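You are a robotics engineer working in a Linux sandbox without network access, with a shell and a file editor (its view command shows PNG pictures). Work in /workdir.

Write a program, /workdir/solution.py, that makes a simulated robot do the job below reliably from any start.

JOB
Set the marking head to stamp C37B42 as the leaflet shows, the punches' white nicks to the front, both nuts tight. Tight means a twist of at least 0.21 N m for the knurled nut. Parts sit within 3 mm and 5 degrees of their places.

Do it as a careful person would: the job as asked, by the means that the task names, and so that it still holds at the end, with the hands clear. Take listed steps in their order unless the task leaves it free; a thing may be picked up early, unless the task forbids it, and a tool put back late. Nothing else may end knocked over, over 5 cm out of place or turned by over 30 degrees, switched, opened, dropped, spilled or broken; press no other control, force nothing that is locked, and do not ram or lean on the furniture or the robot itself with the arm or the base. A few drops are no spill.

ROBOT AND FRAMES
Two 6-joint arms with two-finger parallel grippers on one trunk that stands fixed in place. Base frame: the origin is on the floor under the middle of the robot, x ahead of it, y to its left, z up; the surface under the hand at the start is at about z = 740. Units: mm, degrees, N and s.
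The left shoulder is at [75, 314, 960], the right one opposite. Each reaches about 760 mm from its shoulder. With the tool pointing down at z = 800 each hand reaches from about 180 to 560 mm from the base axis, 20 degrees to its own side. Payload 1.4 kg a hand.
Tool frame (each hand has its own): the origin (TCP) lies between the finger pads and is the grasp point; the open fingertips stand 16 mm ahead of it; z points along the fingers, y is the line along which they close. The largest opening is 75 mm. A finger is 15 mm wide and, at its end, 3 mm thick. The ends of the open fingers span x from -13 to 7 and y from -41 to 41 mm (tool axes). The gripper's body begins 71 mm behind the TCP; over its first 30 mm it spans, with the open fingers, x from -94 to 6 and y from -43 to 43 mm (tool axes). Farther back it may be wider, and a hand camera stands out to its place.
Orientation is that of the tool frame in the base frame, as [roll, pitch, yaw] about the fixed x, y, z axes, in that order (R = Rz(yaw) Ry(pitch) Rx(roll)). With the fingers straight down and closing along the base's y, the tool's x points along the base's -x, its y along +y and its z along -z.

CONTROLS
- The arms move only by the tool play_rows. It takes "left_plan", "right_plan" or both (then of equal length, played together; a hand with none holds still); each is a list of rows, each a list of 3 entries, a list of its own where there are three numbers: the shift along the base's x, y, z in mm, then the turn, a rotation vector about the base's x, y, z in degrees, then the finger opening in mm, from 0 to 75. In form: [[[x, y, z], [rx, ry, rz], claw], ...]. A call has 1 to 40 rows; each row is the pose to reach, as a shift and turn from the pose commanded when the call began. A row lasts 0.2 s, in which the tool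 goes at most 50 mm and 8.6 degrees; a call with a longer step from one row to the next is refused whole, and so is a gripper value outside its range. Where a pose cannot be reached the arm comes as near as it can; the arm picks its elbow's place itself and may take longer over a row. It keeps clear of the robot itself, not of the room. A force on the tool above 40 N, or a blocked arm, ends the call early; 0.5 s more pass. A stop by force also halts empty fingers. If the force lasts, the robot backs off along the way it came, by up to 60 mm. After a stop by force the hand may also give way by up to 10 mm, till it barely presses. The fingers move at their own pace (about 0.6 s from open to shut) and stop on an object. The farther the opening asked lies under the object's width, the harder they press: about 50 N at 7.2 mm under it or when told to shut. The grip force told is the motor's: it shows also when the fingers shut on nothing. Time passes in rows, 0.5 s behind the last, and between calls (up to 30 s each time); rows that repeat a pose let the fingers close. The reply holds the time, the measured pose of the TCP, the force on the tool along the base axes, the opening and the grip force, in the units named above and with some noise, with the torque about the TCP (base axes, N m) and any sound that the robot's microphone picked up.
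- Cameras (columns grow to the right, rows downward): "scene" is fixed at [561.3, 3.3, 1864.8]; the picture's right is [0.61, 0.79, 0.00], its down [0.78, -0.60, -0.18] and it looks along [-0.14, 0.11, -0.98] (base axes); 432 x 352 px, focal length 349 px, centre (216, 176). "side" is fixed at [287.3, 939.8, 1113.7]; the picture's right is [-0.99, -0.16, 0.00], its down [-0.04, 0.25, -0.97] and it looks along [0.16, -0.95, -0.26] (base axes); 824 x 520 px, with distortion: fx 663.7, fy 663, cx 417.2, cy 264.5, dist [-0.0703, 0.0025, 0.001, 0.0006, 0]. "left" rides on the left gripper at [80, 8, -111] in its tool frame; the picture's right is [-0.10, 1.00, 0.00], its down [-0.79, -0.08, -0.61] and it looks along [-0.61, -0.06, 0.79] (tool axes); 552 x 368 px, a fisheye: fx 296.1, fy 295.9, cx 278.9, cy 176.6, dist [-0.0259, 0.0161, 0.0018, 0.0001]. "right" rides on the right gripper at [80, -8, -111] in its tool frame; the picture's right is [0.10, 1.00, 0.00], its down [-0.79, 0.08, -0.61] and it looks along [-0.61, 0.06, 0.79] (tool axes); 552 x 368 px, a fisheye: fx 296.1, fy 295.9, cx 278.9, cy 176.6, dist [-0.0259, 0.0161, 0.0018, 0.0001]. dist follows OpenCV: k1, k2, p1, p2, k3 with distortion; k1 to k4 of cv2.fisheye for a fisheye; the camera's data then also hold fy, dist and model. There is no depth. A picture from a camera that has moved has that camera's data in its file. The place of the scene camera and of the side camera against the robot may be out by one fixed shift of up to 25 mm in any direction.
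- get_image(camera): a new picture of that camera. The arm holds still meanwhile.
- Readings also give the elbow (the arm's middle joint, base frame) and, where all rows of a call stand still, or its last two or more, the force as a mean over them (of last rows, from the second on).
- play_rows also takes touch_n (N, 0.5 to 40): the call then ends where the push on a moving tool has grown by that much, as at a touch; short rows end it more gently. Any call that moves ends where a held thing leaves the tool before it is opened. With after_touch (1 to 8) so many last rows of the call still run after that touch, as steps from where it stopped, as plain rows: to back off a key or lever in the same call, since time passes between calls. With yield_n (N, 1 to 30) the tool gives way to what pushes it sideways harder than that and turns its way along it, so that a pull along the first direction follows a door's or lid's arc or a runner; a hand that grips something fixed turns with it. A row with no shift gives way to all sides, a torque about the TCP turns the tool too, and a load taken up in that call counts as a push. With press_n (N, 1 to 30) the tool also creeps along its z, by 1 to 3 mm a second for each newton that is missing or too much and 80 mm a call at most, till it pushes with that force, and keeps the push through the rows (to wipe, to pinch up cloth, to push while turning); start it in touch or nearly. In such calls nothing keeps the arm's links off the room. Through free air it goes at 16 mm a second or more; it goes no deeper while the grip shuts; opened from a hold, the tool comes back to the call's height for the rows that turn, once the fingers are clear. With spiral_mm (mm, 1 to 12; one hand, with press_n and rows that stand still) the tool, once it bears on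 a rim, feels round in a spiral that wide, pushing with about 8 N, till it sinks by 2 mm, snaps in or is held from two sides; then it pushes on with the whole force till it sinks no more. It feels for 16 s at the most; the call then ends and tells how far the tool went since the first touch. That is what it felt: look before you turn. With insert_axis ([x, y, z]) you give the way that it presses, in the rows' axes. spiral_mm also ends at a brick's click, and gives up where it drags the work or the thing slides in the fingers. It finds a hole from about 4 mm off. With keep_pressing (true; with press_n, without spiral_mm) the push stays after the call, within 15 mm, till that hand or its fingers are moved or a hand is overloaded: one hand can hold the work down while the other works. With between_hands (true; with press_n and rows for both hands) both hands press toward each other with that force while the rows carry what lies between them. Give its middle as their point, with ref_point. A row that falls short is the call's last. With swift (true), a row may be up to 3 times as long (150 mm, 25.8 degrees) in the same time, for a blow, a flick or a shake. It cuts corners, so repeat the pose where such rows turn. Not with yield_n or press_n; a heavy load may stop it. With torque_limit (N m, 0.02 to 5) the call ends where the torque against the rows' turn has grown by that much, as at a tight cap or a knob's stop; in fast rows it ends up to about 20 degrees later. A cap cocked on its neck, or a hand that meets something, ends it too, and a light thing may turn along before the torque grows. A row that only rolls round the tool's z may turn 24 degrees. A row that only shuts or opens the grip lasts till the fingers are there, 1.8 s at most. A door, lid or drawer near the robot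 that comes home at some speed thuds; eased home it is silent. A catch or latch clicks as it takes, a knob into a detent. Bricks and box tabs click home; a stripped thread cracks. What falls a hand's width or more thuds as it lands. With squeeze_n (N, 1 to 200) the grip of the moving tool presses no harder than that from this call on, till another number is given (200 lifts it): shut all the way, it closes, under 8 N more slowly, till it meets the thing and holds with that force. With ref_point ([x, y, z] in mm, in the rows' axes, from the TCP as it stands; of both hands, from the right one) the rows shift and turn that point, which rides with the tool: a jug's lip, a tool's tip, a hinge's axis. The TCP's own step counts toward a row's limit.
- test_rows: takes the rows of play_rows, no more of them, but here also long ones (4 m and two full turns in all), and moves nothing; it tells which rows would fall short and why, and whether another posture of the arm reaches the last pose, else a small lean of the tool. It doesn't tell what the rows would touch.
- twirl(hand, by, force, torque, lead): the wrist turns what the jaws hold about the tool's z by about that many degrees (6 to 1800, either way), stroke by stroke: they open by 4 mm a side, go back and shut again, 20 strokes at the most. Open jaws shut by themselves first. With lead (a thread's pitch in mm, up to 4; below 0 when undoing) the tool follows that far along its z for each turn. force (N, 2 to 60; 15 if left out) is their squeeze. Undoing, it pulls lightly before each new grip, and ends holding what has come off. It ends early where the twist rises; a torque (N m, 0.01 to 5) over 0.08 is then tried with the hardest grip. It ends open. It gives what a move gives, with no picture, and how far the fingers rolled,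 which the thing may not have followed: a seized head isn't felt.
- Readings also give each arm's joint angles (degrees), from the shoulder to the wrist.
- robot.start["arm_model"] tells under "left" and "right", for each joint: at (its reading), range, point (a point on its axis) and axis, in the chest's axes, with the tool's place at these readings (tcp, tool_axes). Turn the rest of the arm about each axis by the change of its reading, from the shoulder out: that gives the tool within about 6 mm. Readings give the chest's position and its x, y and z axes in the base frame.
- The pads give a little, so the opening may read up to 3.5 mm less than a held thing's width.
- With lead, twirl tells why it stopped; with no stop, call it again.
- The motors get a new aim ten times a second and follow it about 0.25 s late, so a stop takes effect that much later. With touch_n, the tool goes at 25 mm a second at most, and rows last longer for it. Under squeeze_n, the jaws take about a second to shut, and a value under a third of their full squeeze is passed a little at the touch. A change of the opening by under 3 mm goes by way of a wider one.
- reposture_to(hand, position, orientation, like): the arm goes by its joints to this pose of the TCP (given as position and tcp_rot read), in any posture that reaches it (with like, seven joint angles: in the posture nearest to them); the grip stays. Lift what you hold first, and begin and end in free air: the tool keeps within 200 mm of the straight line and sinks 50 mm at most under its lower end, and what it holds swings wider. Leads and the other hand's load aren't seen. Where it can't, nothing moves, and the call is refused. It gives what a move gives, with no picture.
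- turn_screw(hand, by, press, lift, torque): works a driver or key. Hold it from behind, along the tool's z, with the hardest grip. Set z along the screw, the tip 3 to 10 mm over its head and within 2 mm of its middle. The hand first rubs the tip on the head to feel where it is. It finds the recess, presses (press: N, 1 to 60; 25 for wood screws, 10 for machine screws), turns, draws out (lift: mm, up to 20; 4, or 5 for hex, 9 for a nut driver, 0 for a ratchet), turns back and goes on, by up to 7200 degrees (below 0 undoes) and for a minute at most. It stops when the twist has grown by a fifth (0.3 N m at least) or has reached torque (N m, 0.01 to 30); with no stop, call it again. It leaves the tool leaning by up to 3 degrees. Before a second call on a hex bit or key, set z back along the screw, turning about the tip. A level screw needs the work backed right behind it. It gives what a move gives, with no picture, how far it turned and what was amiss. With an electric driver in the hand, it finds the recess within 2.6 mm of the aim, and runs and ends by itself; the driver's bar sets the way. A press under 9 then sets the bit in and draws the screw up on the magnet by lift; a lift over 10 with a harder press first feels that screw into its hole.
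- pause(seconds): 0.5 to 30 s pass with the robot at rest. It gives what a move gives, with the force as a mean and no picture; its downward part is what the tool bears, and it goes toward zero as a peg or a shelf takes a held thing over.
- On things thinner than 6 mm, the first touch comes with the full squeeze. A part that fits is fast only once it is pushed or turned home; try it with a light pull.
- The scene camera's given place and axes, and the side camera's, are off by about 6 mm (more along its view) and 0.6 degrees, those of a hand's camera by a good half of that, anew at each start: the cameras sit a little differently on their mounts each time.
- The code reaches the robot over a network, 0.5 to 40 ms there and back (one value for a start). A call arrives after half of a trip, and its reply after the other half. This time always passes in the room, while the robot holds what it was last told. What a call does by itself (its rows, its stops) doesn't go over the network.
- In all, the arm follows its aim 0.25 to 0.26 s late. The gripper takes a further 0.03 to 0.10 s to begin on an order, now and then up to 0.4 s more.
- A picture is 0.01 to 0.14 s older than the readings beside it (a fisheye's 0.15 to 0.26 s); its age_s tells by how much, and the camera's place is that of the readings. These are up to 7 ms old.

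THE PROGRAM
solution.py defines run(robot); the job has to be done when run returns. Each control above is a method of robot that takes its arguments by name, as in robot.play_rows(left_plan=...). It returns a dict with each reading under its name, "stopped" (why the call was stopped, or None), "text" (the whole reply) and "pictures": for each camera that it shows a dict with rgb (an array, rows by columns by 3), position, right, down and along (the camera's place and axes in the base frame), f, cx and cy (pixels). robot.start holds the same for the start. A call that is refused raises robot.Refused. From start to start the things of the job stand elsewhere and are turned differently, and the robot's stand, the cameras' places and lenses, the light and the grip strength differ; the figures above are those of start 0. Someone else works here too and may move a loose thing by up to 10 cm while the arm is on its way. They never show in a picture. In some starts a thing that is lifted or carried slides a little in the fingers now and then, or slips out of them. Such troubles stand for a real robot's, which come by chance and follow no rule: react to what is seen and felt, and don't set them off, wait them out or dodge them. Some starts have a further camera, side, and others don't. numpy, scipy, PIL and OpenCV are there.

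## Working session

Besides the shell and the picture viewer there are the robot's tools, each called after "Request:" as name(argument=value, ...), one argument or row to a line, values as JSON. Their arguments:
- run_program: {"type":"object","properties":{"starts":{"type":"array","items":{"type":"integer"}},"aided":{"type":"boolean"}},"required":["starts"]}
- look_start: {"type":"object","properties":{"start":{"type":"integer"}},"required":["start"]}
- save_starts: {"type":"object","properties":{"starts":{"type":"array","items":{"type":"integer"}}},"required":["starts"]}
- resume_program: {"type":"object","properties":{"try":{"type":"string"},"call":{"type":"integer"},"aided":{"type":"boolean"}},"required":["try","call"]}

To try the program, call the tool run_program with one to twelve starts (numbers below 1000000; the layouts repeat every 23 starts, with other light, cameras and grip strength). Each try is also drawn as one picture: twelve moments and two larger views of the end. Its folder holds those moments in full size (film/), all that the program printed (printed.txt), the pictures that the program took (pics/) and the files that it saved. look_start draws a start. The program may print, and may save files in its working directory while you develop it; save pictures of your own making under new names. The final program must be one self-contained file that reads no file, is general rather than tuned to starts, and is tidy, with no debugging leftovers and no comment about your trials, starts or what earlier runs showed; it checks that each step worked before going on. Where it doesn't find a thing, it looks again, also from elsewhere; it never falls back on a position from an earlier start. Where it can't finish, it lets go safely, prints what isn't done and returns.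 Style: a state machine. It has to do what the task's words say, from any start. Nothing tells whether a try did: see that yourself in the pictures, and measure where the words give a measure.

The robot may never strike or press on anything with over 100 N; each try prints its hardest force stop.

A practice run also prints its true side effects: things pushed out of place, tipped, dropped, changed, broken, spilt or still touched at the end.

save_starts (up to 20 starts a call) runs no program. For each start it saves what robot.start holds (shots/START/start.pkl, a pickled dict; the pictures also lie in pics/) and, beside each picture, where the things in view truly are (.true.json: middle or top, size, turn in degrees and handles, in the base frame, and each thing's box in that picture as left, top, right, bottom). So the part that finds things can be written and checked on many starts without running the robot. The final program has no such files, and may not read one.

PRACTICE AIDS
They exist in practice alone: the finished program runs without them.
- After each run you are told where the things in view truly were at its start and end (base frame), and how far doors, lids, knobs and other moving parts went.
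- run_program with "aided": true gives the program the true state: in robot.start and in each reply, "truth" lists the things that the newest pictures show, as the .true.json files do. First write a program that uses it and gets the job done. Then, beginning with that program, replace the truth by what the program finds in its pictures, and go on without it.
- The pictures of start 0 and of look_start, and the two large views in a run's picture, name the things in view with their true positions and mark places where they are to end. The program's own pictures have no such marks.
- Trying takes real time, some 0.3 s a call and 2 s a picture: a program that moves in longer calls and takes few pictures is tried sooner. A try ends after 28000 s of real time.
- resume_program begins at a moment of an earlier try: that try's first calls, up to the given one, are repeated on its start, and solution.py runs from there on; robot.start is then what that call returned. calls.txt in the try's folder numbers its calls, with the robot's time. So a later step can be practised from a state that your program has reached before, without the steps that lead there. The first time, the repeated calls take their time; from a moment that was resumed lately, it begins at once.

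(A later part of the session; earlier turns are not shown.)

```bash
cd /workdir && ls && wc -l src/*.py && cat mk.sh && cat src/a_geom.py
```

```text
arm1.py
ba0.py
ba1.pkl
ba1.py
ba2.pkl
ba2.py
base.py
cal1.py
cam.py
cases.pkl
cases.py
cases2.pkl
cases2.py
crop.py
dev1.py
devtail.py
ed.py
exp1.py
exp2.py
exp3.py
exp4.py
exp5.py
exp6.py
exp7.py
exp_common.py
fall_test.py
fing.py
g.pkl
geo.py
hand_test.py
kin.py
kin0.py
lib.py
mk.sh
mo.py
mo2.py
mont.py
nc0.pkl
nc20.pkl
nut_cache.py
nut_test.py
off.py
pics
plan_test.py
plot.py
re_.py
resume.txt
rp.py
runs
scene.pkl
scene_test.py
shape.py
shots
show.py
signs.pkl
slides.py
solution.py
src
src_021
src_026
st.py
start0
t.py
t2.py
tab.py
vw.py
zoom.py
  177 src/a_geom.py
  293 src/b_vision.py
  339 src/c_parts.py
  255 src/d_arm.py
  393 src/e_cell.py
  521 src/f_job.py
 1978 total
cd /workdir; cat src/*.py devtail.py ${1:-exp4.py} > solution.py; python -c "import solution"
"""Sets the marking head: six punches, two sleeves, the stripper plate, two nuts.

The overhead camera gives rough places. The hand cameras then fit wire models of
the parts to their pictures, which also calibrates the soft arms. A state machine
(class Job) fetches and fits each part in the leaflet's order and checks each step.
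Units are mm, degrees, N and N m; a pose is a 4 x 4 matrix.
"""
import functools
import itertools

import cv2
import numpy as np
from scipy.optimize import least_squares, linear_sum_assignment
from scipy.spatial.transform import Rotation

cv2.setNumThreads(1)

# ---------------------------------------------------------------- geometry

EX, EY, EZ = np.eye(3)


def turn(axis, degrees):
    """Pose(s) turned about the x, y or z axis (0, 1, 2)."""
    angle = np.radians(np.asarray(degrees, float))
    out = np.zeros(angle.shape + (4, 4))
    j, k = (axis + 1) % 3, (axis + 2) % 3
    out[..., axis, axis] = out[..., 3, 3] = 1
    out[..., j, j] = out[..., k, k] = np.cos(angle)
    out[..., k, j] = np.sin(angle)
    out[..., j, k] = -out[..., k, j]
    return out


def shift(*xyz):
    """Pose(s) shifted by a vector, or by its three parts."""
    vector = np.asarray(xyz[0], float) if len(xyz) == 1 else np.stack(np.broadcast_arrays(*xyz), -1)
    out = np.zeros(vector.shape[:-1] + (4, 4)) + np.eye(4)
    out[..., :3, 3] = vector
    return out


def pose_of(six):
    """Pose(s) from a shift and a rotation vector."""
    six = np.asarray(six, float)
    out = shift(six[..., :3])
    out[..., :3, :3] = Rotation.from_rotvec(six[..., 3:], degrees=True).as_matrix()
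    return out


def six_of(pose):
    spin = Rotation.from_matrix(pose[..., :3, :3]).as_rotvec(degrees=True)
    return np.concatenate([pose[..., :3, 3], spin], -1)


def inverse(pose):
    out = pose.copy()
    out[..., :3, :3] = np.swapaxes(pose[..., :3, :3], -1, -2)
    out[..., :3, 3:] = -out[..., :3, :3] @ pose[..., :3, 3:]
    return out


def place_of(pose):
    return pose[..., :3, 3]


def apply(pose, points):
    return points @ np.swapaxes(pose[..., :3, :3], -1, -2) + pose[..., None, :3, 3]


def nudged(pose, six):
    """The pose shifted, and turned about its own origin, in the parent's axes."""
    six = np.asarray(six, float)
    out = pose_of(six) @ pose
    out[..., :3, 3] = place_of(pose) + six[..., :3]
    return out


def between(start, end):
    """The nudge that leads from one pose to another."""
    six = six_of(end @ inverse(start))
    six[..., :3] = place_of(end) - place_of(start)
    return six


def yaw_of(pose):
    return np.degrees(np.arctan2(pose[..., 1, 0], pose[..., 0, 0]))


def lean_of(pose):
    return np.degrees(np.arccos(np.clip(pose[..., 2, 2], -1, 1)))


def upright(pose):
    return shift(place_of(pose)) @ turn(2, yaw_of(pose))


def norm(vectors):
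    return np.linalg.norm(vectors, axis=-1)


def unit(vectors):
    return vectors / (norm(vectors)[..., None] + 1e-12)


def lattice(*axes):
    return np.stack(np.meshgrid(*axes, indexing='ij'), -1).reshape(-1, len(axes)).astype(float)


def span(reach, step):
    count = int(round(reach / step))
    return np.arange(-count, count + 1) * float(step)


# -------------------------------------------------------------- kinematics

SIDE = {'left': 1.0, 'right': -1.0}
JOINT_LOW = np.array([-148.0, -88, 2, -88, 2, -118])
JOINT_HIGH = np.array([173.0, 118, 175, 88, 178, 118])
UPPER_ARM = 264.0
FOREARM = np.array([245.0, 0, 60])
WRIST_LINK = 74.0
SHOULDER_OFFSET = 20.0
WRIST_TO_TOOL = np.array([44.0, 0, 166.3])
TOOL_DOWN = np.diag([-1.0, 1, -1, 1])


def shoulder(hand):
    return np.array([60, 300 * SIDE[hand], 960.0])


def links(hand, q):
    """The frames behind each of the six joints, and the tool's."""
    q, side = np.asarray(q, float), SIDE[hand]
    frames = [shift(shoulder(hand)) @ turn(2, -side * q[..., 0])]
    for step in (shift(SHOULDER_OFFSET, 0, 0) @ turn(1, q[..., 1]),
                 shift(0, 0, UPPER_ARM) @ turn(1, q[..., 2] - 90),
                 shift(FOREARM) @ turn(1, q[..., 3] - 90),
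                 shift(0, 0, -WRIST_LINK) @ turn(0, side * (q[..., 4] - 90)),
                 turn(2, side * q[..., 5]),
                 TOOL_DOWN @ shift(WRIST_TO_TOOL)):
        frames.append(frames[-1] @ step)
    return frames


def forward(hand, q):
    return links(hand, q)[-1]


def joint_axes(hand, q):
    """A point on each joint's axis, and its direction."""
    frames, side = links(hand, q), SIDE[hand]
    local = (-side * EZ, EY, EY, EY, side * EX, side * EZ)
    return (np.stack([place_of(frame) for frame in frames[:6]], -2),
            np.stack([frame[..., :3, :3] @ axis for frame, axis in zip(frames, local)], -2))


def solve_joints(hand, tool):
    """Joint angles for tool pose(s), and the arm's length left over (below 0: out of reach)."""
    side, forearm = SIDE[hand], norm(FOREARM)
    wrist = place_of(tool) - tool[..., :3, :3] @ WRIST_TO_TOOL - shoulder(hand)
    heading = np.degrees(np.arctan2(wrist[..., 1], wrist[..., 0]))
    rest = turn(2, -heading) @ tool @ TOOL_DOWN
    pitch = np.arctan2(rest[..., 0, 2], rest[..., 2, 2])
    roll = -np.arcsin(np.clip(rest[..., 1, 2], -1, 1))
    spin = np.arctan2(rest[..., 1, 0], rest[..., 1, 1])
    out = norm(wrist[..., :2]) - SHOULDER_OFFSET + WRIST_LINK * np.sin(pitch)
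    up = wrist[..., 2] + WRIST_LINK * np.cos(pitch)
    length = np.hypot(out, up)
    bend = np.arccos(np.clip((length ** 2 - UPPER_ARM ** 2 - forearm ** 2) / (2 * UPPER_ARM * forearm), -1, 1))
    second = np.degrees(np.arctan2(out, up) - np.arctan2(forearm * np.sin(bend), UPPER_ARM + forearm * np.cos(bend)))
    third = np.degrees(bend + np.arctan2(FOREARM[2], FOREARM[0]))
    q = np.stack([-side * heading, second, third, np.degrees(pitch) - second - third + 180,
                  90 + side * np.degrees(roll), side * np.degrees(spin)], -1)
    return q, UPPER_ARM + forearm - length
```

```bash
cd /workdir && cat src/d_arm.py
```

```text
# ---------------------------------------------------------------- the hands

WIDE_OPEN = 75.0
LENS = np.array([80, 0, -111.0])
FINGER_HEEL = np.array([6, 0, 16.5])  # the fingertip's corner on the camera's side
# The fingers' outlines as the hand camera sees them, from the root over the tip; y counts from the pad.
FINGER_OUTLINES = np.array([
    [[3.1, 25.5, -63.4], [5.6, 23.7, -49.5], [5.9, 7.7, -11.4], [5.6, 2.9, 16.3],
     [4.4, 0.3, 17.2], [-8.8, -0.2, 13.3], [-55.3, 2.4, -39.8]],
    [[5.6, 25.4, -58.9], [5.9, 25.1, -53.3], [5.8, 7.6, -11.3], [5.5, 2.8, 16.5],
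     [4.4, 0.2, 17.0], [-7.9, -0.3, 14.5], [-54.9, 2.2, -40.1]]])


def finger_outlines(hand, gap):
    for outline, s in zip(FINGER_OUTLINES, (SIDE[hand], -SIDE[hand])):
        yield s, (outline + gap / 2 * EY) * [1, s, 1]


def finger_edges(hand, gap):
    side = SIDE[hand]
    parts = [line((7.8, side * (gap / 2 - 31), -64.3), (7.8, side * (gap / 2 - 14), -64.3), 10, -EZ, DARK)]
    for s, corners in finger_outlines(hand, gap):
        inward = (-s * EY, -s * EY, -s * EY, -EZ, s * EY, s * EY)
        parts += [line(*piece, DARK) for piece in zip(corners, corners[1:], (3, 14, 12, 2, 4, 16), inward)]
    return joined(parts)


def hand_points(gap):
    """Points on the fingers, the gripper's body, the wrist and the camera, in the tool's frame."""
    points = []
    for z in (16.5, 13, 9, 4, -2, -10, -20, -30, -40, -50, -60, -70):
        front = np.interp(z, (-60, -42, 16.5), (-94, -57, -8))
        thick = np.interp(z, (-50, -11.4, 16.5), (25, 7.7, 3))
        across = np.array([-gap / 2 - thick, -gap / 2, gap / 2, gap / 2 + thick])
        points.append(lattice(np.linspace(front, 6, 5), across, [z]))
    points.append(lattice(np.linspace(-94, 6, 6), span(43, 21.5), [-72, -100]))
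    points.append(lattice([-100, -44, -8], [-40, 0, 40], [-140, -190]))
    points.append(lattice(np.linspace(0, 70, 8), [-12, 0, 12], [-112]))
    points.append(apply(shift(88, 0, -120) @ turn(1, -37), lattice(span(13, 13), span(26, 8.7), span(13, 13))))
    return np.vstack(points)


def grasp(heel, lean):
    """The tool's pose in a part's frame: leaning back about the closing line, its lowest point as high as heel."""
    behind, above = -7.5 * np.cos(np.radians(1.5 * lean)), np.maximum(-12 * np.sin(np.radians(lean)), 0)
    return shift(heel) @ turn(2, 90) @ shift(behind, 0, above) @ turn(1, -lean) @ TOOL_DOWN @ shift(-FINGER_HEEL)


def pinch(height, beyond, lean):
    """A grasp from any direction, with the fingertips so far beyond a point on the part's axis."""
    return shift(0, 0, height) @ turn(2, 90) @ turn(1, -lean) @ TOOL_DOWN @ shift(1.5, 0, beyond - FINGER_HEEL[2])


def clearance(tools, points, solids, scale=1.0):
    """For each tool pose, the least distance of its points from the bench and the solids, each in its scale."""
    placed = apply(tools, points)
    least = ((placed[..., 2] - TABLE) / scale).min(-1)
    middles = apply(tools, np.array([[0, 0, -80.0]]))
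    for solid in solids:
        if solid.distance(middles).min() < 260:
            least = np.minimum(least, (solid.distance(placed) / scale).min(-1))
    return least


# ----------------------------------------------------------------- the arms

STIFFNESS = np.radians([80, 80, 80, 10, 10, 10])  # N m per degree between command and reading
FLEX = np.array([0.09, 0.05, 0.09, 0.4, 0.4, 0.4])  # degrees per N m between reading and link
STICTION = np.array([0.3, 0.8, -0.6, 0.45, 0.5, 0.4])  # degrees of command that friction swallows
LINK_MASSES = ((1, 1.2, (0, 0, 130)), (2, 0.85, (120, 0, 50)), (3, 0.45, (50, 0, -55)),
               (4, 0.35, (0, 0, 0)), (6, 0.7, (-40, 0, -95)))
SETTLING = (2.2, 1.8, 1.4, 1.1, 0.8, 0.5, 0.0)


class Trouble(Exception):
    """A step went wrong."""


class Arm:
    """One soft arm. Its commands carry a small tremor that keeps the joints from sticking."""

    def __init__(self, robot, hand):
        self.robot, self.hand = robot, hand
        self.offsets = np.zeros(6)  # link angles less readings, found with the camera
        self.lead = np.zeros(6)  # commands less readings at rest
        self.mount = None  # the camera in the tool's frame
        self.held, self.grip = None, None  # the held thing, and its pose in the tool's frame
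        self.weight, self.weight_at = 0.0, np.zeros(3)
        self.opening = WIDE_OPEN
        self.read(robot.start)
        self.command, self.command_known = self.reading, False
        self.aim, self.effort = self.q, np.zeros(6)

    def read(self, reply):
        """Takes the readings; the tool's pose refines the coarser joint angles."""
        hand = self.hand
        self.gap = reply[f'{hand}_finger_gap']
        self.reading = shift(reply[f'{hand}_position'])
        self.reading[:3, :3] = Rotation.from_euler('xyz', reply[f'{hand}_tcp_rot'], degrees=True).as_matrix()
        q = np.delete(reply[f'{hand}_joint angles'], 2)
        tool, (points, axes) = forward(hand, q), joint_axes(hand, q)
        slopes = np.hstack([0.4 * np.radians(np.cross(axes, place_of(tool) - points)), axes, np.eye(6)]).T
        misfit = np.r_[between(tool, self.reading) * [0.4, 0.4, 0.4, 1, 1, 1], np.zeros(6)]
        self.q = q + np.linalg.lstsq(slopes, misfit, rcond=None)[0]

    def torques(self, q, force, at):
        """Joint torques of a force at a point given in the tool's frame."""
        points, axes = joint_axes(self.hand, q)
        levers = np.cross(axes, apply(forward(self.hand, q), np.array([at], float)) - points) / 1000
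        return (levers * np.asarray(force)[..., None, :]).sum(-1)

    def bending(self, q):
        """How far the links stand from the readings."""
        frames, (points, axes) = links(self.hand, q), joint_axes(self.hand, q)
        torque = self.torques(q, -self.weight * EZ, self.weight_at)
        for link, mass, centre in LINK_MASSES:
            levers = np.cross(axes, apply(frames[link], np.array([centre], float)) - points) / 1000
            torque[..., :link + 1] -= 9.81 * mass * levers[..., :link + 1, 2]
        return self.offsets + FLEX * torque

    def tool_at(self, q):
        return forward(self.hand, q + self.bending(q))

    def tool(self):
        return self.tool_at(self.q)

    def part(self):
        return self.tool() @ self.grip

    def joints_for(self, tools):
        q = solve_joints(self.hand, tools)[0]
        return q - self.bending(q - self.offsets)

    def room(self, tools):
        """Degrees left to the nearest joint limit or to a straight elbow."""
        q, spare = solve_joints(self.hand, tools)
        q = q - self.offsets
        return np.minimum(np.minimum(q - JOINT_LOW, JOINT_HIGH - q).min(-1), (q[..., 2] - 19) / 2.5 + np.minimum(spare, 0))

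    def take_command(self):
        """Makes the commanded pose known, by naming it outright. Needs free air."""
        if not self.command_known:
            pose = forward(self.hand, self.aim + self.lead + self.effort)
            angles = Rotation.from_matrix(pose[:3, :3]).as_euler('xyz', degrees=True)
            self.read(self.robot.reposture_to(hand=self.hand, position=place_of(pose).tolist(), orientation=angles.tolist(),
                                              like=np.insert(self.q, 2, 0).tolist()))
            self.command, self.command_known = pose, True

    def play(self, path, tremor=0.0, torque=0.0, opening=None):
        """Follows joint angles, a row each, bearing the load and exerting the joint torques."""
        path = np.asarray(path)
        efforts = (self.torques(path, self.weight * EZ, self.weight_at) + torque) / STIFFNESS
        swing = (np.asarray(tremor) * (-1.0) ** np.arange(len(path), 0, -1))[:, None] * STICTION
        poses = forward(self.hand, np.clip(path + self.lead + efforts - swing, JOINT_LOW + 1, JOINT_HIGH - 1))
        openings = np.broadcast_to(self.opening if opening is None else opening, len(path))
        self.aim, self.effort, self.opening = path[-1], efforts[-1], float(openings[-1])
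        for first in range(0, len(poses), 40):
            piece = poses[first:first + 40]
            rows = [[step[:3].tolist(), step[3:].tolist(), float(gap)]
                    for step, gap in zip(between(self.command, piece), openings[first:])]
            reply = self.robot.play_rows(**{f'{self.hand}_plan': rows})
            self.read(reply)
            self.command = piece[-1]
            if reply['stopped'] or 'out of reach' in reply['text']:
                self.command, self.command_known = self.reading, False
                self.aim, self.effort = self.q, np.zeros(6)
                raise Trouble(f"the {self.hand} arm stopped: {reply['stopped'] or 'out of reach'}")

    def line_to(self, tool, step):
        """Joint angles along the straight way from the present aim to a tool pose."""
        if self.room(tool) < 1.5:
            raise Trouble(f'the {self.hand} arm cannot reach')
        start = self.tool_at(self.aim)
        way = between(start, tool)
        count = int(max(norm(way[:3]) / step, norm(way[3:]) / min(step, 5.0)) + 1)
        return self.joints_for(nudged(start, np.arange(1, count + 1)[:, None] / count * way))

    def glide(self, tool, step=6.0, tremor=1.0):
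        """Goes straight to a tool pose and comes to rest there."""
        path = self.line_to(tool, step)
        self.play(np.vstack([path] + [path[-1]] * 4), tremor * np.r_[np.ones(len(path)), 1.2, 0.9, 0.6, 0])

    def miss(self):
        """The way from the aim to the tool's place."""
        return place_of(self.tool()) - place_of(self.tool_at(self.aim))

    def twist(self):
        """The torque against a clockwise turn about the vertical, from how far the soft wrist lags."""
        lag = between(self.tool_at(self.aim + self.lead), self.tool())[5]
        return max(STIFFNESS[5] * (lag - 1.4 * STICTION[5]), 0.0)

    def settle(self, tool, across=1.2, upward=3.0, tries=3):
        """Goes straight to a tool pose in free air, and tries again till the tool is that near to it."""
        for _ in range(tries):
            path = self.line_to(tool, 8.0)[:-1]
            self.play(np.vstack([path] + [self.joints_for(tool)] * len(SETTLING)), np.r_[np.ones(len(path)), SETTLING])
            self.lead = 0.9 * self.lead + 0.25 * np.clip(self.aim - self.q, -1, 1)
            if norm(self.miss()[:2]) < across and abs(self.miss()[2]) < upward:
                return

    def press(self, tools, force, at):
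        """Goes to the first of the tool poses and follows them, bearing down on a point of the tool's frame."""
        way_in, poses = self.line_to(tools[0], 2.0), self.joints_for(tools)
        path = np.vstack([way_in, poses] + [poses[-1]] * 3)
        share = np.clip((np.arange(len(path)) - len(way_in) + 1) / 4, 0, 1)[:, None]
        self.play(path, np.r_[np.full(len(path) - 3, 1.2), 0.9, 0.6, 0], share * self.torques(path, -force * EZ, at))

    def set_fingers(self, opening):
        self.play([self.aim] * 3, opening=opening)

    def hold(self, thing, grip=None, weight=0.0, middle=None):
        """Notes what the hand now holds, or with None that it is empty."""
        self.held, self.weight, self.lead = thing, weight, np.zeros(6)
        if thing:
            self.grip, self.weight_at = grip, middle

    def carry(self, path, opening=None):
        """Follows joint waypoints, starting and stopping gently."""
        fine = np.vstack([np.linspace(a, b, 20) for a, b in zip(path, path[1:])])
        tools = forward(self.hand, fine)
        steps = between(tools[:-1], tools[1:])
        rows = np.r_[0, np.cumsum(np.maximum(norm(steps[:, :3]) / 36, norm(steps[:, 3:]) / 7.5) + 1e-6)]
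        share = np.linspace(0, 1, int(1.35 * rows[-1]) + 3)[1:]
        eased = rows[-1] * (share - 0.05 * np.sin(2 * np.pi * share))
        self.play(np.transpose([np.interp(eased, rows, angles) for angles in fine.T]), opening=opening)

    def picture(self):
        """The hand camera's view, without the gripper. Pictures come late, so the arm rests first."""
        self.read(self.robot.pause(seconds=0.5))
        view = View(self.robot.get_image(camera=self.hand)['pictures'][self.hand])
        if self.mount is None:
            self.find_mount(view)
        view.pose = self.mount
        covered = np.zeros_like(view.free)
        shapes = [np.vstack([corners, [[-94, corners[-1, 1], -62], [6, corners[-1, 1], -66]]])
                  for _, corners in finger_outlines(self.hand, self.gap)]
        for shape in shapes + [lattice([-94, 8], span(60, 15), [-62, -140])]:
            cv2.fillConvexPoly(covered, cv2.convexHull(np.int32(view.project(shape) + 0.5)), 255)
        view.free[cv2.dilate(covered, np.ones((7, 7))) > 0] = 0
        view.pose = self.tool() @ self.mount
        return view

    def find_mount(self, view):
        """Finds how the camera sits on the hand, from the open fingers' outline."""
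        view.pose = inverse(self.reading) @ view.pose
        lens = shift(place_of(view.pose))
        edges = finger_edges(self.hand, self.gap).moved(inverse(lens))
        fit = view.search(lambda eye: edges, lens, lattice(span(12, 1.5), span(9, 1.5), span(12, 3), [0], [0], [0]),
                          (4, 4, 4, 0.15, 0.15, 0.15))
        if not fit.good(0.7):
            raise Trouble(f'the {self.hand} camera does not show its fingers')
        self.mount = lens @ inverse(fit.pose) @ view.pose


def signed_lean(tool): return np.degrees(np.arctan2(-tool[2, 0], -tool[2, 2]))  # DEV
```

```bash
cd /workdir && cat src/e_cell.py
```

```text
# -------------------------------------------------------------- the work cell

RAISING = np.array([0, -1, 0.35, 0, 0, 0])  # joint motion that lifts the hand
PARKED = np.array([-21.0, -12, 108, 84, 90, -21])
ROBOT_BASE = Solid(np.eye(4), 180, 450, 600, 860)


class Thing:
    def __init__(self, kind, pose, on=None):
        self.kind, self.pose, self.name = kind, pose, kind
        self.on = on  # the thing that it moves with: the block, the head, the rest's plate
        self.seen = False  # by a hand camera, where it lies now
        self.fallen = False  # it may lie in any attitude
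        self.seat = None  # its pose in the head's frame, once it is fitted
        self.home = False  # seen to be down on its seat

    def solids(self):
        return solids_of(self.kind, self.pose)

    def middle(self):
        return middle_of(self.kind, self.pose)

    def distance(self, other):
        return min(solid.distance(other.middle()) for solid in self.solids()[:3])


class Cell:
    """The two arms, and what is known of the things on the bench."""

    def __init__(self, robot):
        self.robot = robot
        self.arms = [Arm(robot, hand) for hand in SIDE]
        self.things = []
        self.head = self.last_handled = None
        self.sightings = []
        self.scene_shift = np.zeros(3)  # what the overhead camera's given place is out by

    def all(self, kind):
        return [thing for thing in self.things if thing.kind == kind]

    def add(self, kind, pose):
        """Notes a thing, with what goes with it."""
        thing = Thing(kind, pose)
        self.things.append(thing)
        if kind == 'block':
            self.things += [Thing('punch', pose @ place, on=thing) for place in BLOCK_PLACES]
        if kind == 'plate':
            self.things.append(Thing('rest', pose @ shift(0, 0, -REST_HEIGHT), on=thing))
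        return thing

    def solids(self, *but):
        but += tuple(arm.held for arm in self.arms)
        return [ROBOT_BASE] + [solid for thing in self.things if thing not in but for solid in thing.solids()]

    def lift_off(self, part):
        part.on, part.seen = None, False
        for thing in self.things:
            if thing.on is part:
                thing.on = None

    def free_place(self, part, y):
        """A pose on the bench near the robot, about that far to its left, clear of other things."""
        places = lattice(np.arange(330, 430, 10), y + span(200, 10), [TABLE + 10])
        free = np.min([solid.distance(places) for solid in self.solids(part)], axis=0)
        wanted = 130 if part.kind == 'plate' else 80
        best = places[(3 * np.minimum(free, wanted) - norm(places[:, :2] - [360, y])).argmax()]
        return shift(*best[:2], self.head.pose[2, 3])

    # ---- moving about

    def ease(self, arm, tools, gap, rise, solids):
        """How well an arm can work at tool poses and rise from them: 1 at best, below 0 not at all."""
        ease = np.minimum((np.minimum(arm.room(tools), arm.room(shift(0, 0, rise) @ tools) + 1) - 4) / 12, 1)
        points = hand_points(gap)
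        scale = 1 + 0.015 * np.maximum(norm((points - FINGER_HEEL) * [1, 0, 1]) - 15, 0)
        for height in (0, rise / 2):
            chosen = ease > 0
            if chosen.any():
                free = clearance(shift(0, 0, height) @ tools[chosen], points, solids, scale)
                ease[chosen] = np.minimum(ease[chosen], (free - 1) / 2.5)
        return ease

    def in_sight(self, arm, tools, part):
        """Whether the hand's camera has a free view of a part from the tool pose(s)."""
        eyes = place_of(tools @ arm.mount)
        marks = apply(part.pose, corners_of(part.kind))
        marks = marks[marks[:, 2] >= part.middle()[2]]
        near = [solid for solid in self.solids(part) if solid.distance(part.middle()) < 200]
        hidden = [np.any([solid.hides(mark, eyes.reshape(-1, 3)) for solid in near + [ROBOT_BASE]], axis=0)
                  for mark in marks]
        return np.mean(hidden, axis=0).reshape(eyes.shape[:-1]) < (0.2 if part.kind in ('sleeve', 'nut') else 0.6)

    def body(self, arm, gap):
        """Points on the hand and on what it holds."""
        points = [hand_points(gap)]
        if arm.held:
            for solid in solids_of(arm.held.kind, arm.grip):
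                points.append(apply(solid.pose, lattice(*(np.linspace(-h, h, int(h / 5) + 2) for h in solid.half))))
        return np.vstack(points)

    def route(self, arm, goal, opening):
        """Joint waypoints to the goal, lifted as far as is needed to pass everything."""
        body, solids = np.vstack([self.body(arm, arm.gap), hand_points(opening)]), self.solids()
        ends = arm.tool_at(np.array([arm.aim, goal]))
        at_ends = clearance(ends, body, solids)
        best, least = None, np.inf
        for up, down in sorted(itertools.product((0, 5, 10, 17), repeat=2), key=sum):
            path = [arm.aim, arm.aim + up * RAISING, goal + down * RAISING, goal]
            tools = arm.tool_at(np.vstack([np.linspace(a, b, int(np.abs(b - a).max() / 2.5) + 2)
                                           for a, b in zip(path, path[1:])]))
            wanted = np.minimum((at_ends - 2 + 0.2 * norm(place_of(tools)[:, None] - place_of(ends))).min(1), 28)
            free = clearance(tools, body, solids)
            lacking = max((wanted - free).max(), 0)
            if lacking + 0.2 * (up + down) < least and free.min() >= min(at_ends.min() - 3, 8):
                best, least = path, lacking + 0.2 * (up + down)
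                if lacking < 1:
                    break
        if best is None:
            raise Trouble(f'no free way for the {arm.hand} hand')
        return best

    def travel(self, arm, goal, opening=None):
        """Takes an arm to joint angles; the other arm makes room first."""
        if goal is not PARKED:
            self.park(next(other for other in self.arms if other is not arm))
        if opening is not None and clearance(arm.tool(), hand_points(opening), self.solids()) < 5:
            arm.carry([arm.aim, arm.aim + 4 * RAISING])
        arm.carry(self.route(arm, goal, arm.gap if opening is None else opening), opening)
        if norm(arm.miss()) > 30:
            raise Trouble(f'the {arm.hand} hand is held back')
        arm.take_command()

    def back_out(self, arm):
        """Frees empty fingers and lifts a hand that is down among the things."""
        if clearance(arm.tool(), self.body(arm, arm.gap), self.solids()) < 15:
            arm.aim = arm.q
            if not arm.held:
                arm.set_fingers(max(arm.opening, min(arm.gap + 6, WIDE_OPEN)))
            above = shift(0, 0, 35) @ arm.tool()
            arm.glide(above if arm.room(above) > 2 else arm.tool_at(arm.q + 5 * RAISING), 4)

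    def park(self, arm):
        if np.abs(arm.aim - PARKED).max() > 0.5:
            self.travel(arm, PARKED, None if arm.held else WIDE_OPEN)

    def reach(self, arm, tool, opening=None):
        self.travel(arm, arm.joints_for(tool), opening)
        arm.settle(tool, 4.0, 6.0, tries=2)

    def viewpoints(self, thing, margin=30, arms=None, apart=0):
        """Arms and tool poses that show a thing beyond the fingertips, from sides so many degrees apart."""
        yaw, lean, far = lattice(span(80, 10), np.arange(-10, 56, 5), (190, 220, 260, 320)).T
        aimed = LENS + far[:, None] * unit(np.array([-0.34, 0, 0.94]))
        tools = shift(thing.middle()) @ turn(2, yaw) @ turn(1, -lean) @ TOOL_DOWN @ shift(-aimed)
        options = []
        for arm in arms or self.arms:
            cost = np.abs(lean) + 0.15 * (np.abs(yaw) + far) + 60 * ~self.in_sight(arm, tools, thing)
            cost -= 0.02 * SIDE[arm.hand] * thing.middle()[1]
            options += [(cost[i], i, arm) for i in np.flatnonzero(arm.room(tools) > 6)]
        body, solids, used = hand_points(WIDE_OPEN), self.solids(), []
        sides = unit(place_of(tools @ shift(LENS)) - thing.middle())
        for _, i, arm in sorted(options, key=lambda option: option[:2]):
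            new = all(abs(yaw[i] - yaw[k]) >= 30 and sides[i] @ sides[k] < np.cos(np.radians(apart)) for k in used)
            if new and clearance(tools[i], body, solids) > margin:
                used.append(i)
                yield arm, tools[i]

    def reading_places(self, block):
        """Arms and tool poses that show the fronts of the punches in the block."""
        for x in (0, 40, -40, 20, -20):
            tools = block.pose @ grasp((x, -26, 72), np.arange(20, 50, 2.0))
            for tool, arm in itertools.product(tools, self.arms):
                if arm.room(tool) > 6 and clearance(tool, hand_points(WIDE_OPEN), self.solids()) > 15:
                    yield arm, tool
                    break

    # ---- finding things

    def overviews(self):
        """Views of the whole bench: from overhead, then from the hands, piece by piece."""
        for arm in self.arms:
            self.park(arm)
        view = View(self.robot.get_image(camera='scene')['pictures']['scene'])
        view.pose = shift(self.scene_shift) @ view.pose
        yield view
        for arm, heading, (upper, elbow, wrist) in itertools.product(self.arms, (35, 0), ((0, 95, 75), (20, 70, 70))):
            self.travel(arm, np.array([heading, upper, elbow, wrist, 90.0, 0]), WIDE_OPEN)
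            yield arm.picture()

    def seek(self, name):
        """A loose thing of that name, seen from near by: where it is thought to be, or else anywhere."""
        known = [thing for thing in self.things if thing.name == name and thing.seat is None]
        known.sort(key=lambda thing: (not thing.fallen, thing is not self.last_handled, thing.pose[1, 3]))
        for thing in known:
            if (not thing.fallen and (thing.on or thing).seen) or self.confirm(thing):
                return thing
        thing = known[0] if known else self.add(name, lying(name, 0, 0))
        self.things = [other for other in self.things if other not in known[1:]]
        mark = thing.on or thing
        last_known = mark.pose
        for view in self.overviews():
            for pose in spot(view, mark.kind, self.solids(mark, *self.riders(mark))):
                self.move(mark, pose)
                if self.confirm(thing):
                    return thing
        self.move(mark, last_known)
        raise Trouble(f'the {name} is not in sight')

    def confirm(self, thing):
        """Looks for a thing around its supposed place, and on the way for its neighbours."""
        if thing.fallen:
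            return self.rummage(thing)
        for arm, tool in itertools.islice(self.viewpoints(thing), 2):
            self.reach(arm, tool, WIDE_OPEN)
            view = arm.picture()
            if self.locate(arm, view, thing, 30):
                for other in self.things:
                    loose = other.kind in ('block', 'plate', 'sleeve', 'nut') and not other.on
                    if loose and not (other.seen or other.fallen) and norm(other.middle() - thing.middle()) < 170:
                        self.locate(arm, view, other, 15)
                return True
        return False

    def riders(self, thing):
        return [other for other in self.things if other.on is thing]

    def move(self, thing, pose):
        for rider in self.riders(thing):
            rider.pose = pose @ inverse(thing.pose) @ rider.pose
        thing.pose = pose

    def locate(self, arm, view, thing, unsure):
        """Finds a loose thing in a hand's view, near where it is thought to be."""
        if thing.on:
            return self.locate(arm, view, thing.on, unsure)
        if thing is self.head:
            return self.sight_head(arm, view)
        model, ring = MODELS[thing.kind], thing.kind in ('sleeve', 'nut')
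        others = self.solids(thing, *self.riders(thing))
        heights, yaws = span(4, 4) if thing.kind == 'block' else [0], [0] if ring else span(unsure / 5, 2)
        nudges = lattice(span(unsure, 2.5), span(unsure, 2.5), heights, [0], [0], yaws)
        fit = view.search(model, thing.pose, nudges, LEVEL, others)
        for rider in self.riders(thing):
            others += solids_of(rider.kind, fit.pose @ inverse(thing.pose) @ rider.pose)
        fit = view.fit(model, fit.pose, LEVEL, others)
        thing.seen = fit.good(0.55 if ring or thing.kind == 'punch' else 0.7, 25) and not self.taken(thing, fit.pose)
        say('locate', thing.name, unsure, fit.share, fit.count, between(thing.pose, fit.pose))  # DEV
        if thing.seen:
            if thing.kind == 'block':
                fit.pose = self.learn(arm, view, fit, False)
            self.move(thing, nudged(thing.pose, between(thing.pose, fit.pose) * [1, 1, 1, 0, 0, 1]))
        return thing.seen

    def taken(self, thing, poses):
        """Whether another thing of that kind is known to be at the pose(s)."""
        twins = [other.middle() for other in self.all(thing.kind) if other is not thing and (other.seen or other.on)]
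        return (norm(middle_of(thing.kind, poses)[..., None, :] - np.reshape(twins, (-1, 3))) < 14).any(-1)

    def rummage(self, part):
        """Finds a fallen part in any attitude, from several sides; the head or the block ties the views together."""
        self.lift_off(part)
        anchor = min([self.head] + self.all('block'), key=lambda thing: thing.distance(part))
        views, pose = [], None
        for arm, tool in itertools.islice(self.viewpoints(part, apart=28), 6):
            self.reach(arm, tool, WIDE_OPEN)
            views.append(arm.picture())
            if anchor.distance(part) < 100:
                self.tie(views[-1], anchor)
            if len(views) >= 3:
                pose, sure = self.make_out(part, views)
                if sure:
                    break
        if 1 < len(views) < 3:
            pose = self.make_out(part, views)[0]
        if pose is not None:
            part.pose, part.seen, part.fallen = squared(part.kind, pose), True, False
            part.on = anchor if anchor.distance(part) < 25 else None
        return part.seen

    def tie(self, view, anchor):
        """Corrects a view's pose, so that the head or the block appears where it is thought to be."""
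        model, solids = self.head_model if anchor is self.head else block_model, self.solids(anchor)
        fit = view.search(model, anchor.pose, lattice(span(9, 3), span(9, 3), span(4, 4), [0], [0], [0]), LOOSE, solids)
        if fit.good(0.7, 60):
            view.pose = anchor.pose @ inverse(fit.pose) @ view.pose

    def resting_places(self, part):
        """Nudges from the origin to places around a part on which it might lie: the bench, and the things' tops."""
        places = lattice(span(72, 4), span(72, 4), [0])
        places = places[norm(places) < 74] + np.r_[part.middle()[:2], self.head.pose[2, 3] - 1]
        levels = [places]
        for solid in self.solids(part):
            height = solid.pose[2, 3] - places[0, 2]
            if height < 100 and 5 < solid.half[0] < 150:
                over = solid.distance(places + height * EZ) < (25 if part.kind == 'plate' else 3)
                levels.append(places[over] + (height + solid.half[2]) * EZ)
        return np.pad(np.vstack(levels), ((0, 0), (0, 3)))

    def make_out(self, part, views):
        """A fallen part's pose as the views show it, or None; and whether that is beyond doubt."""
        model = MODELS[part.kind]
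        solids = [solid for solid in self.solids(part) if solid.distance(part.middle()) < 200]
        places, guesses = self.resting_places(part), [(np.inf, part.pose)]
        for attitude in attitudes(part.kind):
            poses = nudged(attitude, places)
            poses, central = poses[~self.taken(part, poses)], nudged(attitude, places.mean(0))
            scores = sum(view.likeness(model, central, poses, 3, 40) for view in views)
            for _ in range(2):
                guesses.append((scores.max(), poses[scores.argmax()]))
                scores[norm(place_of(poses) - place_of(guesses[-1][1])) < 10] = -np.inf
        guesses.sort(key=lambda guess: -guess[0])
        fits = [fit_together(views, model, pose, solids) for _, pose in guesses[:40]]
        fits = sorted((fit for fit in fits if not self.taken(part, fit.pose)), key=lambda fit: -fit.share)
        if not fits or fits[0].share < 0.5:
            return None, True
        fit, lead = fits[0], 1.0
        if part.kind == 'punch':
            poses = [fit.pose for k, fit in enumerate(fits)
                     if all(norm(between(fit.pose, other.pose)) > 8 for other in fits[:k])]
            fit, lead = way_round(views, poses[:6], part.name[-1], solids)
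        say('make_out', part.name, len(views), fit.share, fit.count, fits[0].share, middle_of(part.kind, fit.pose), lean_of(fit.pose), yaw_of(fit.pose)); [_note(v, model, fit, solids) for v in views[-1:]]  # DEV
        return fit.pose if fit.share > 0.62 else None, fit.share > 0.7 and lead > 0.06

    # ---- sighting the head, and calibrating

    def meet_head(self, arm):
        """Sights the head from two sides with an arm that is not calibrated yet."""
        sighted = 0
        for _, tool in self.viewpoints(self.head, 40, [arm]):
            self.reach(arm, tool)
            sighted += self.sight_head(arm, arm.picture(), 12 if sighted else 45)
            say('head', sighted, FITS[-1][4:6], six_of(self.head.pose))  # DEV
            if sighted == 2:
                return
        if not sighted:
            raise Trouble(f'the {arm.hand} camera does not show the head')

    def head_model(self, eye):
        """The head as far as it is set; the fitted plate hides much of it, and stands in for that."""
        edges = head_model(eye, sum(punch.seat is not None for punch in self.all('punch')))
        for plate in self.all('plate'):
            if plate.home:
                cover = plate_model(apply(inverse(plate.seat), eye[None])[0]).moved(plate.seat)
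                edges = joined([unhidden(edges, 'plate', eye, plate.seat), cover])
        return edges

    def screens(self, arm, *but):
        """What may hide an edge from an arm's camera."""
        held = solids_of(arm.held.kind, arm.part()) if arm.held and arm.held not in but else []
        return self.solids(*but) + held

    def sight_head(self, arm, view, unsure=6.0):
        """Finds the head in a view and learns from it; False if it is not seen."""
        solids = self.screens(arm, self.head)
        fit = view.fit(self.head_model, self.head.pose, CLOSE, solids) if unsure < 10 else Fit(None)
        if not fit.good(0.8, 40):
            nudges = lattice(span(unsure + 6, 4), span(unsure + 6, 4), span(min(unsure, 12), 6), [0], [0], span(4, 4))
            found = view.search(self.head_model, self.head.pose, nudges, LOOSE, solids, blur=3, tries=6)
            fit = max(fit, view.fit(self.head_model, found.pose, LOOSE, solids), key=lambda fit: fit.share)
        if not fit.good(0.72 if unsure < 10 else 0.6, 40) or lean_of(fit.pose) > (2.5 if unsure < 10 else 12):
            say('NOHEAD', fit.share, fit.count, lean_of(fit.pose))  # DEV
            return False
        self.move(self.head, self.learn(arm, view, fit, True))
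        return True

    def learn(self, arm, view, fit, is_head):
        """Refines the joint offsets with a sighting of a thing on the bench; gives its pose as now reckoned."""
        seen = inverse(view.pose) @ fit.pose
        weight = fit.weight((0.6, 0.6, 0.6, 0.12, 0.12, 0.12) if is_head else (1e5, 1e5, 0.6, 0.15, 0.15, 1e5))
        angles = arm.q + arm.bending(arm.q) - arm.offsets
        self.sightings.append((arm, angles, arm.mount @ seen, np.linalg.cholesky(weight).T))
        self.calibrate()
        view.pose = arm.tool() @ arm.mount
        return view.pose @ seen

    def calibrate(self):
        """Least squares for both arms' joint offsets: the head stands still, and the bench is level."""
        def misfits(x):
            head = shift(x[12], x[13], TABLE + x[14]) @ turn(2, x[15])
            parts = [x[:12] / np.tile([0.5, 0.8, 0.8, 2.5, 2.5, 2.5], 2), x[14:15] / 4]
            for arm, offsets in zip(self.arms, (x[:6], x[6:12])):
                own = [sighting[1:] for sighting in self.sightings if sighting[0] is arm]
                if own:
                    q, seen, weight = map(np.array, zip(*own))
                    misfit = np.einsum('nij,nj->ni', weight, between(head, forward(arm.hand, q + offsets) @ seen))
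                    parts.append((misfit / (1 + (norm(misfit)[:, None] / 6) ** 2) ** 0.25).ravel())
            return np.concatenate(parts)

        x = np.r_[self.arms[0].offsets, self.arms[1].offsets, place_of(self.head.pose)[:2], 0, yaw_of(self.head.pose)]
        x = least_squares(misfits, x, max_nfev=25, ftol=1e-4).x
        self.arms[0].offsets, self.arms[1].offsets = x[:6], x[6:12]
```

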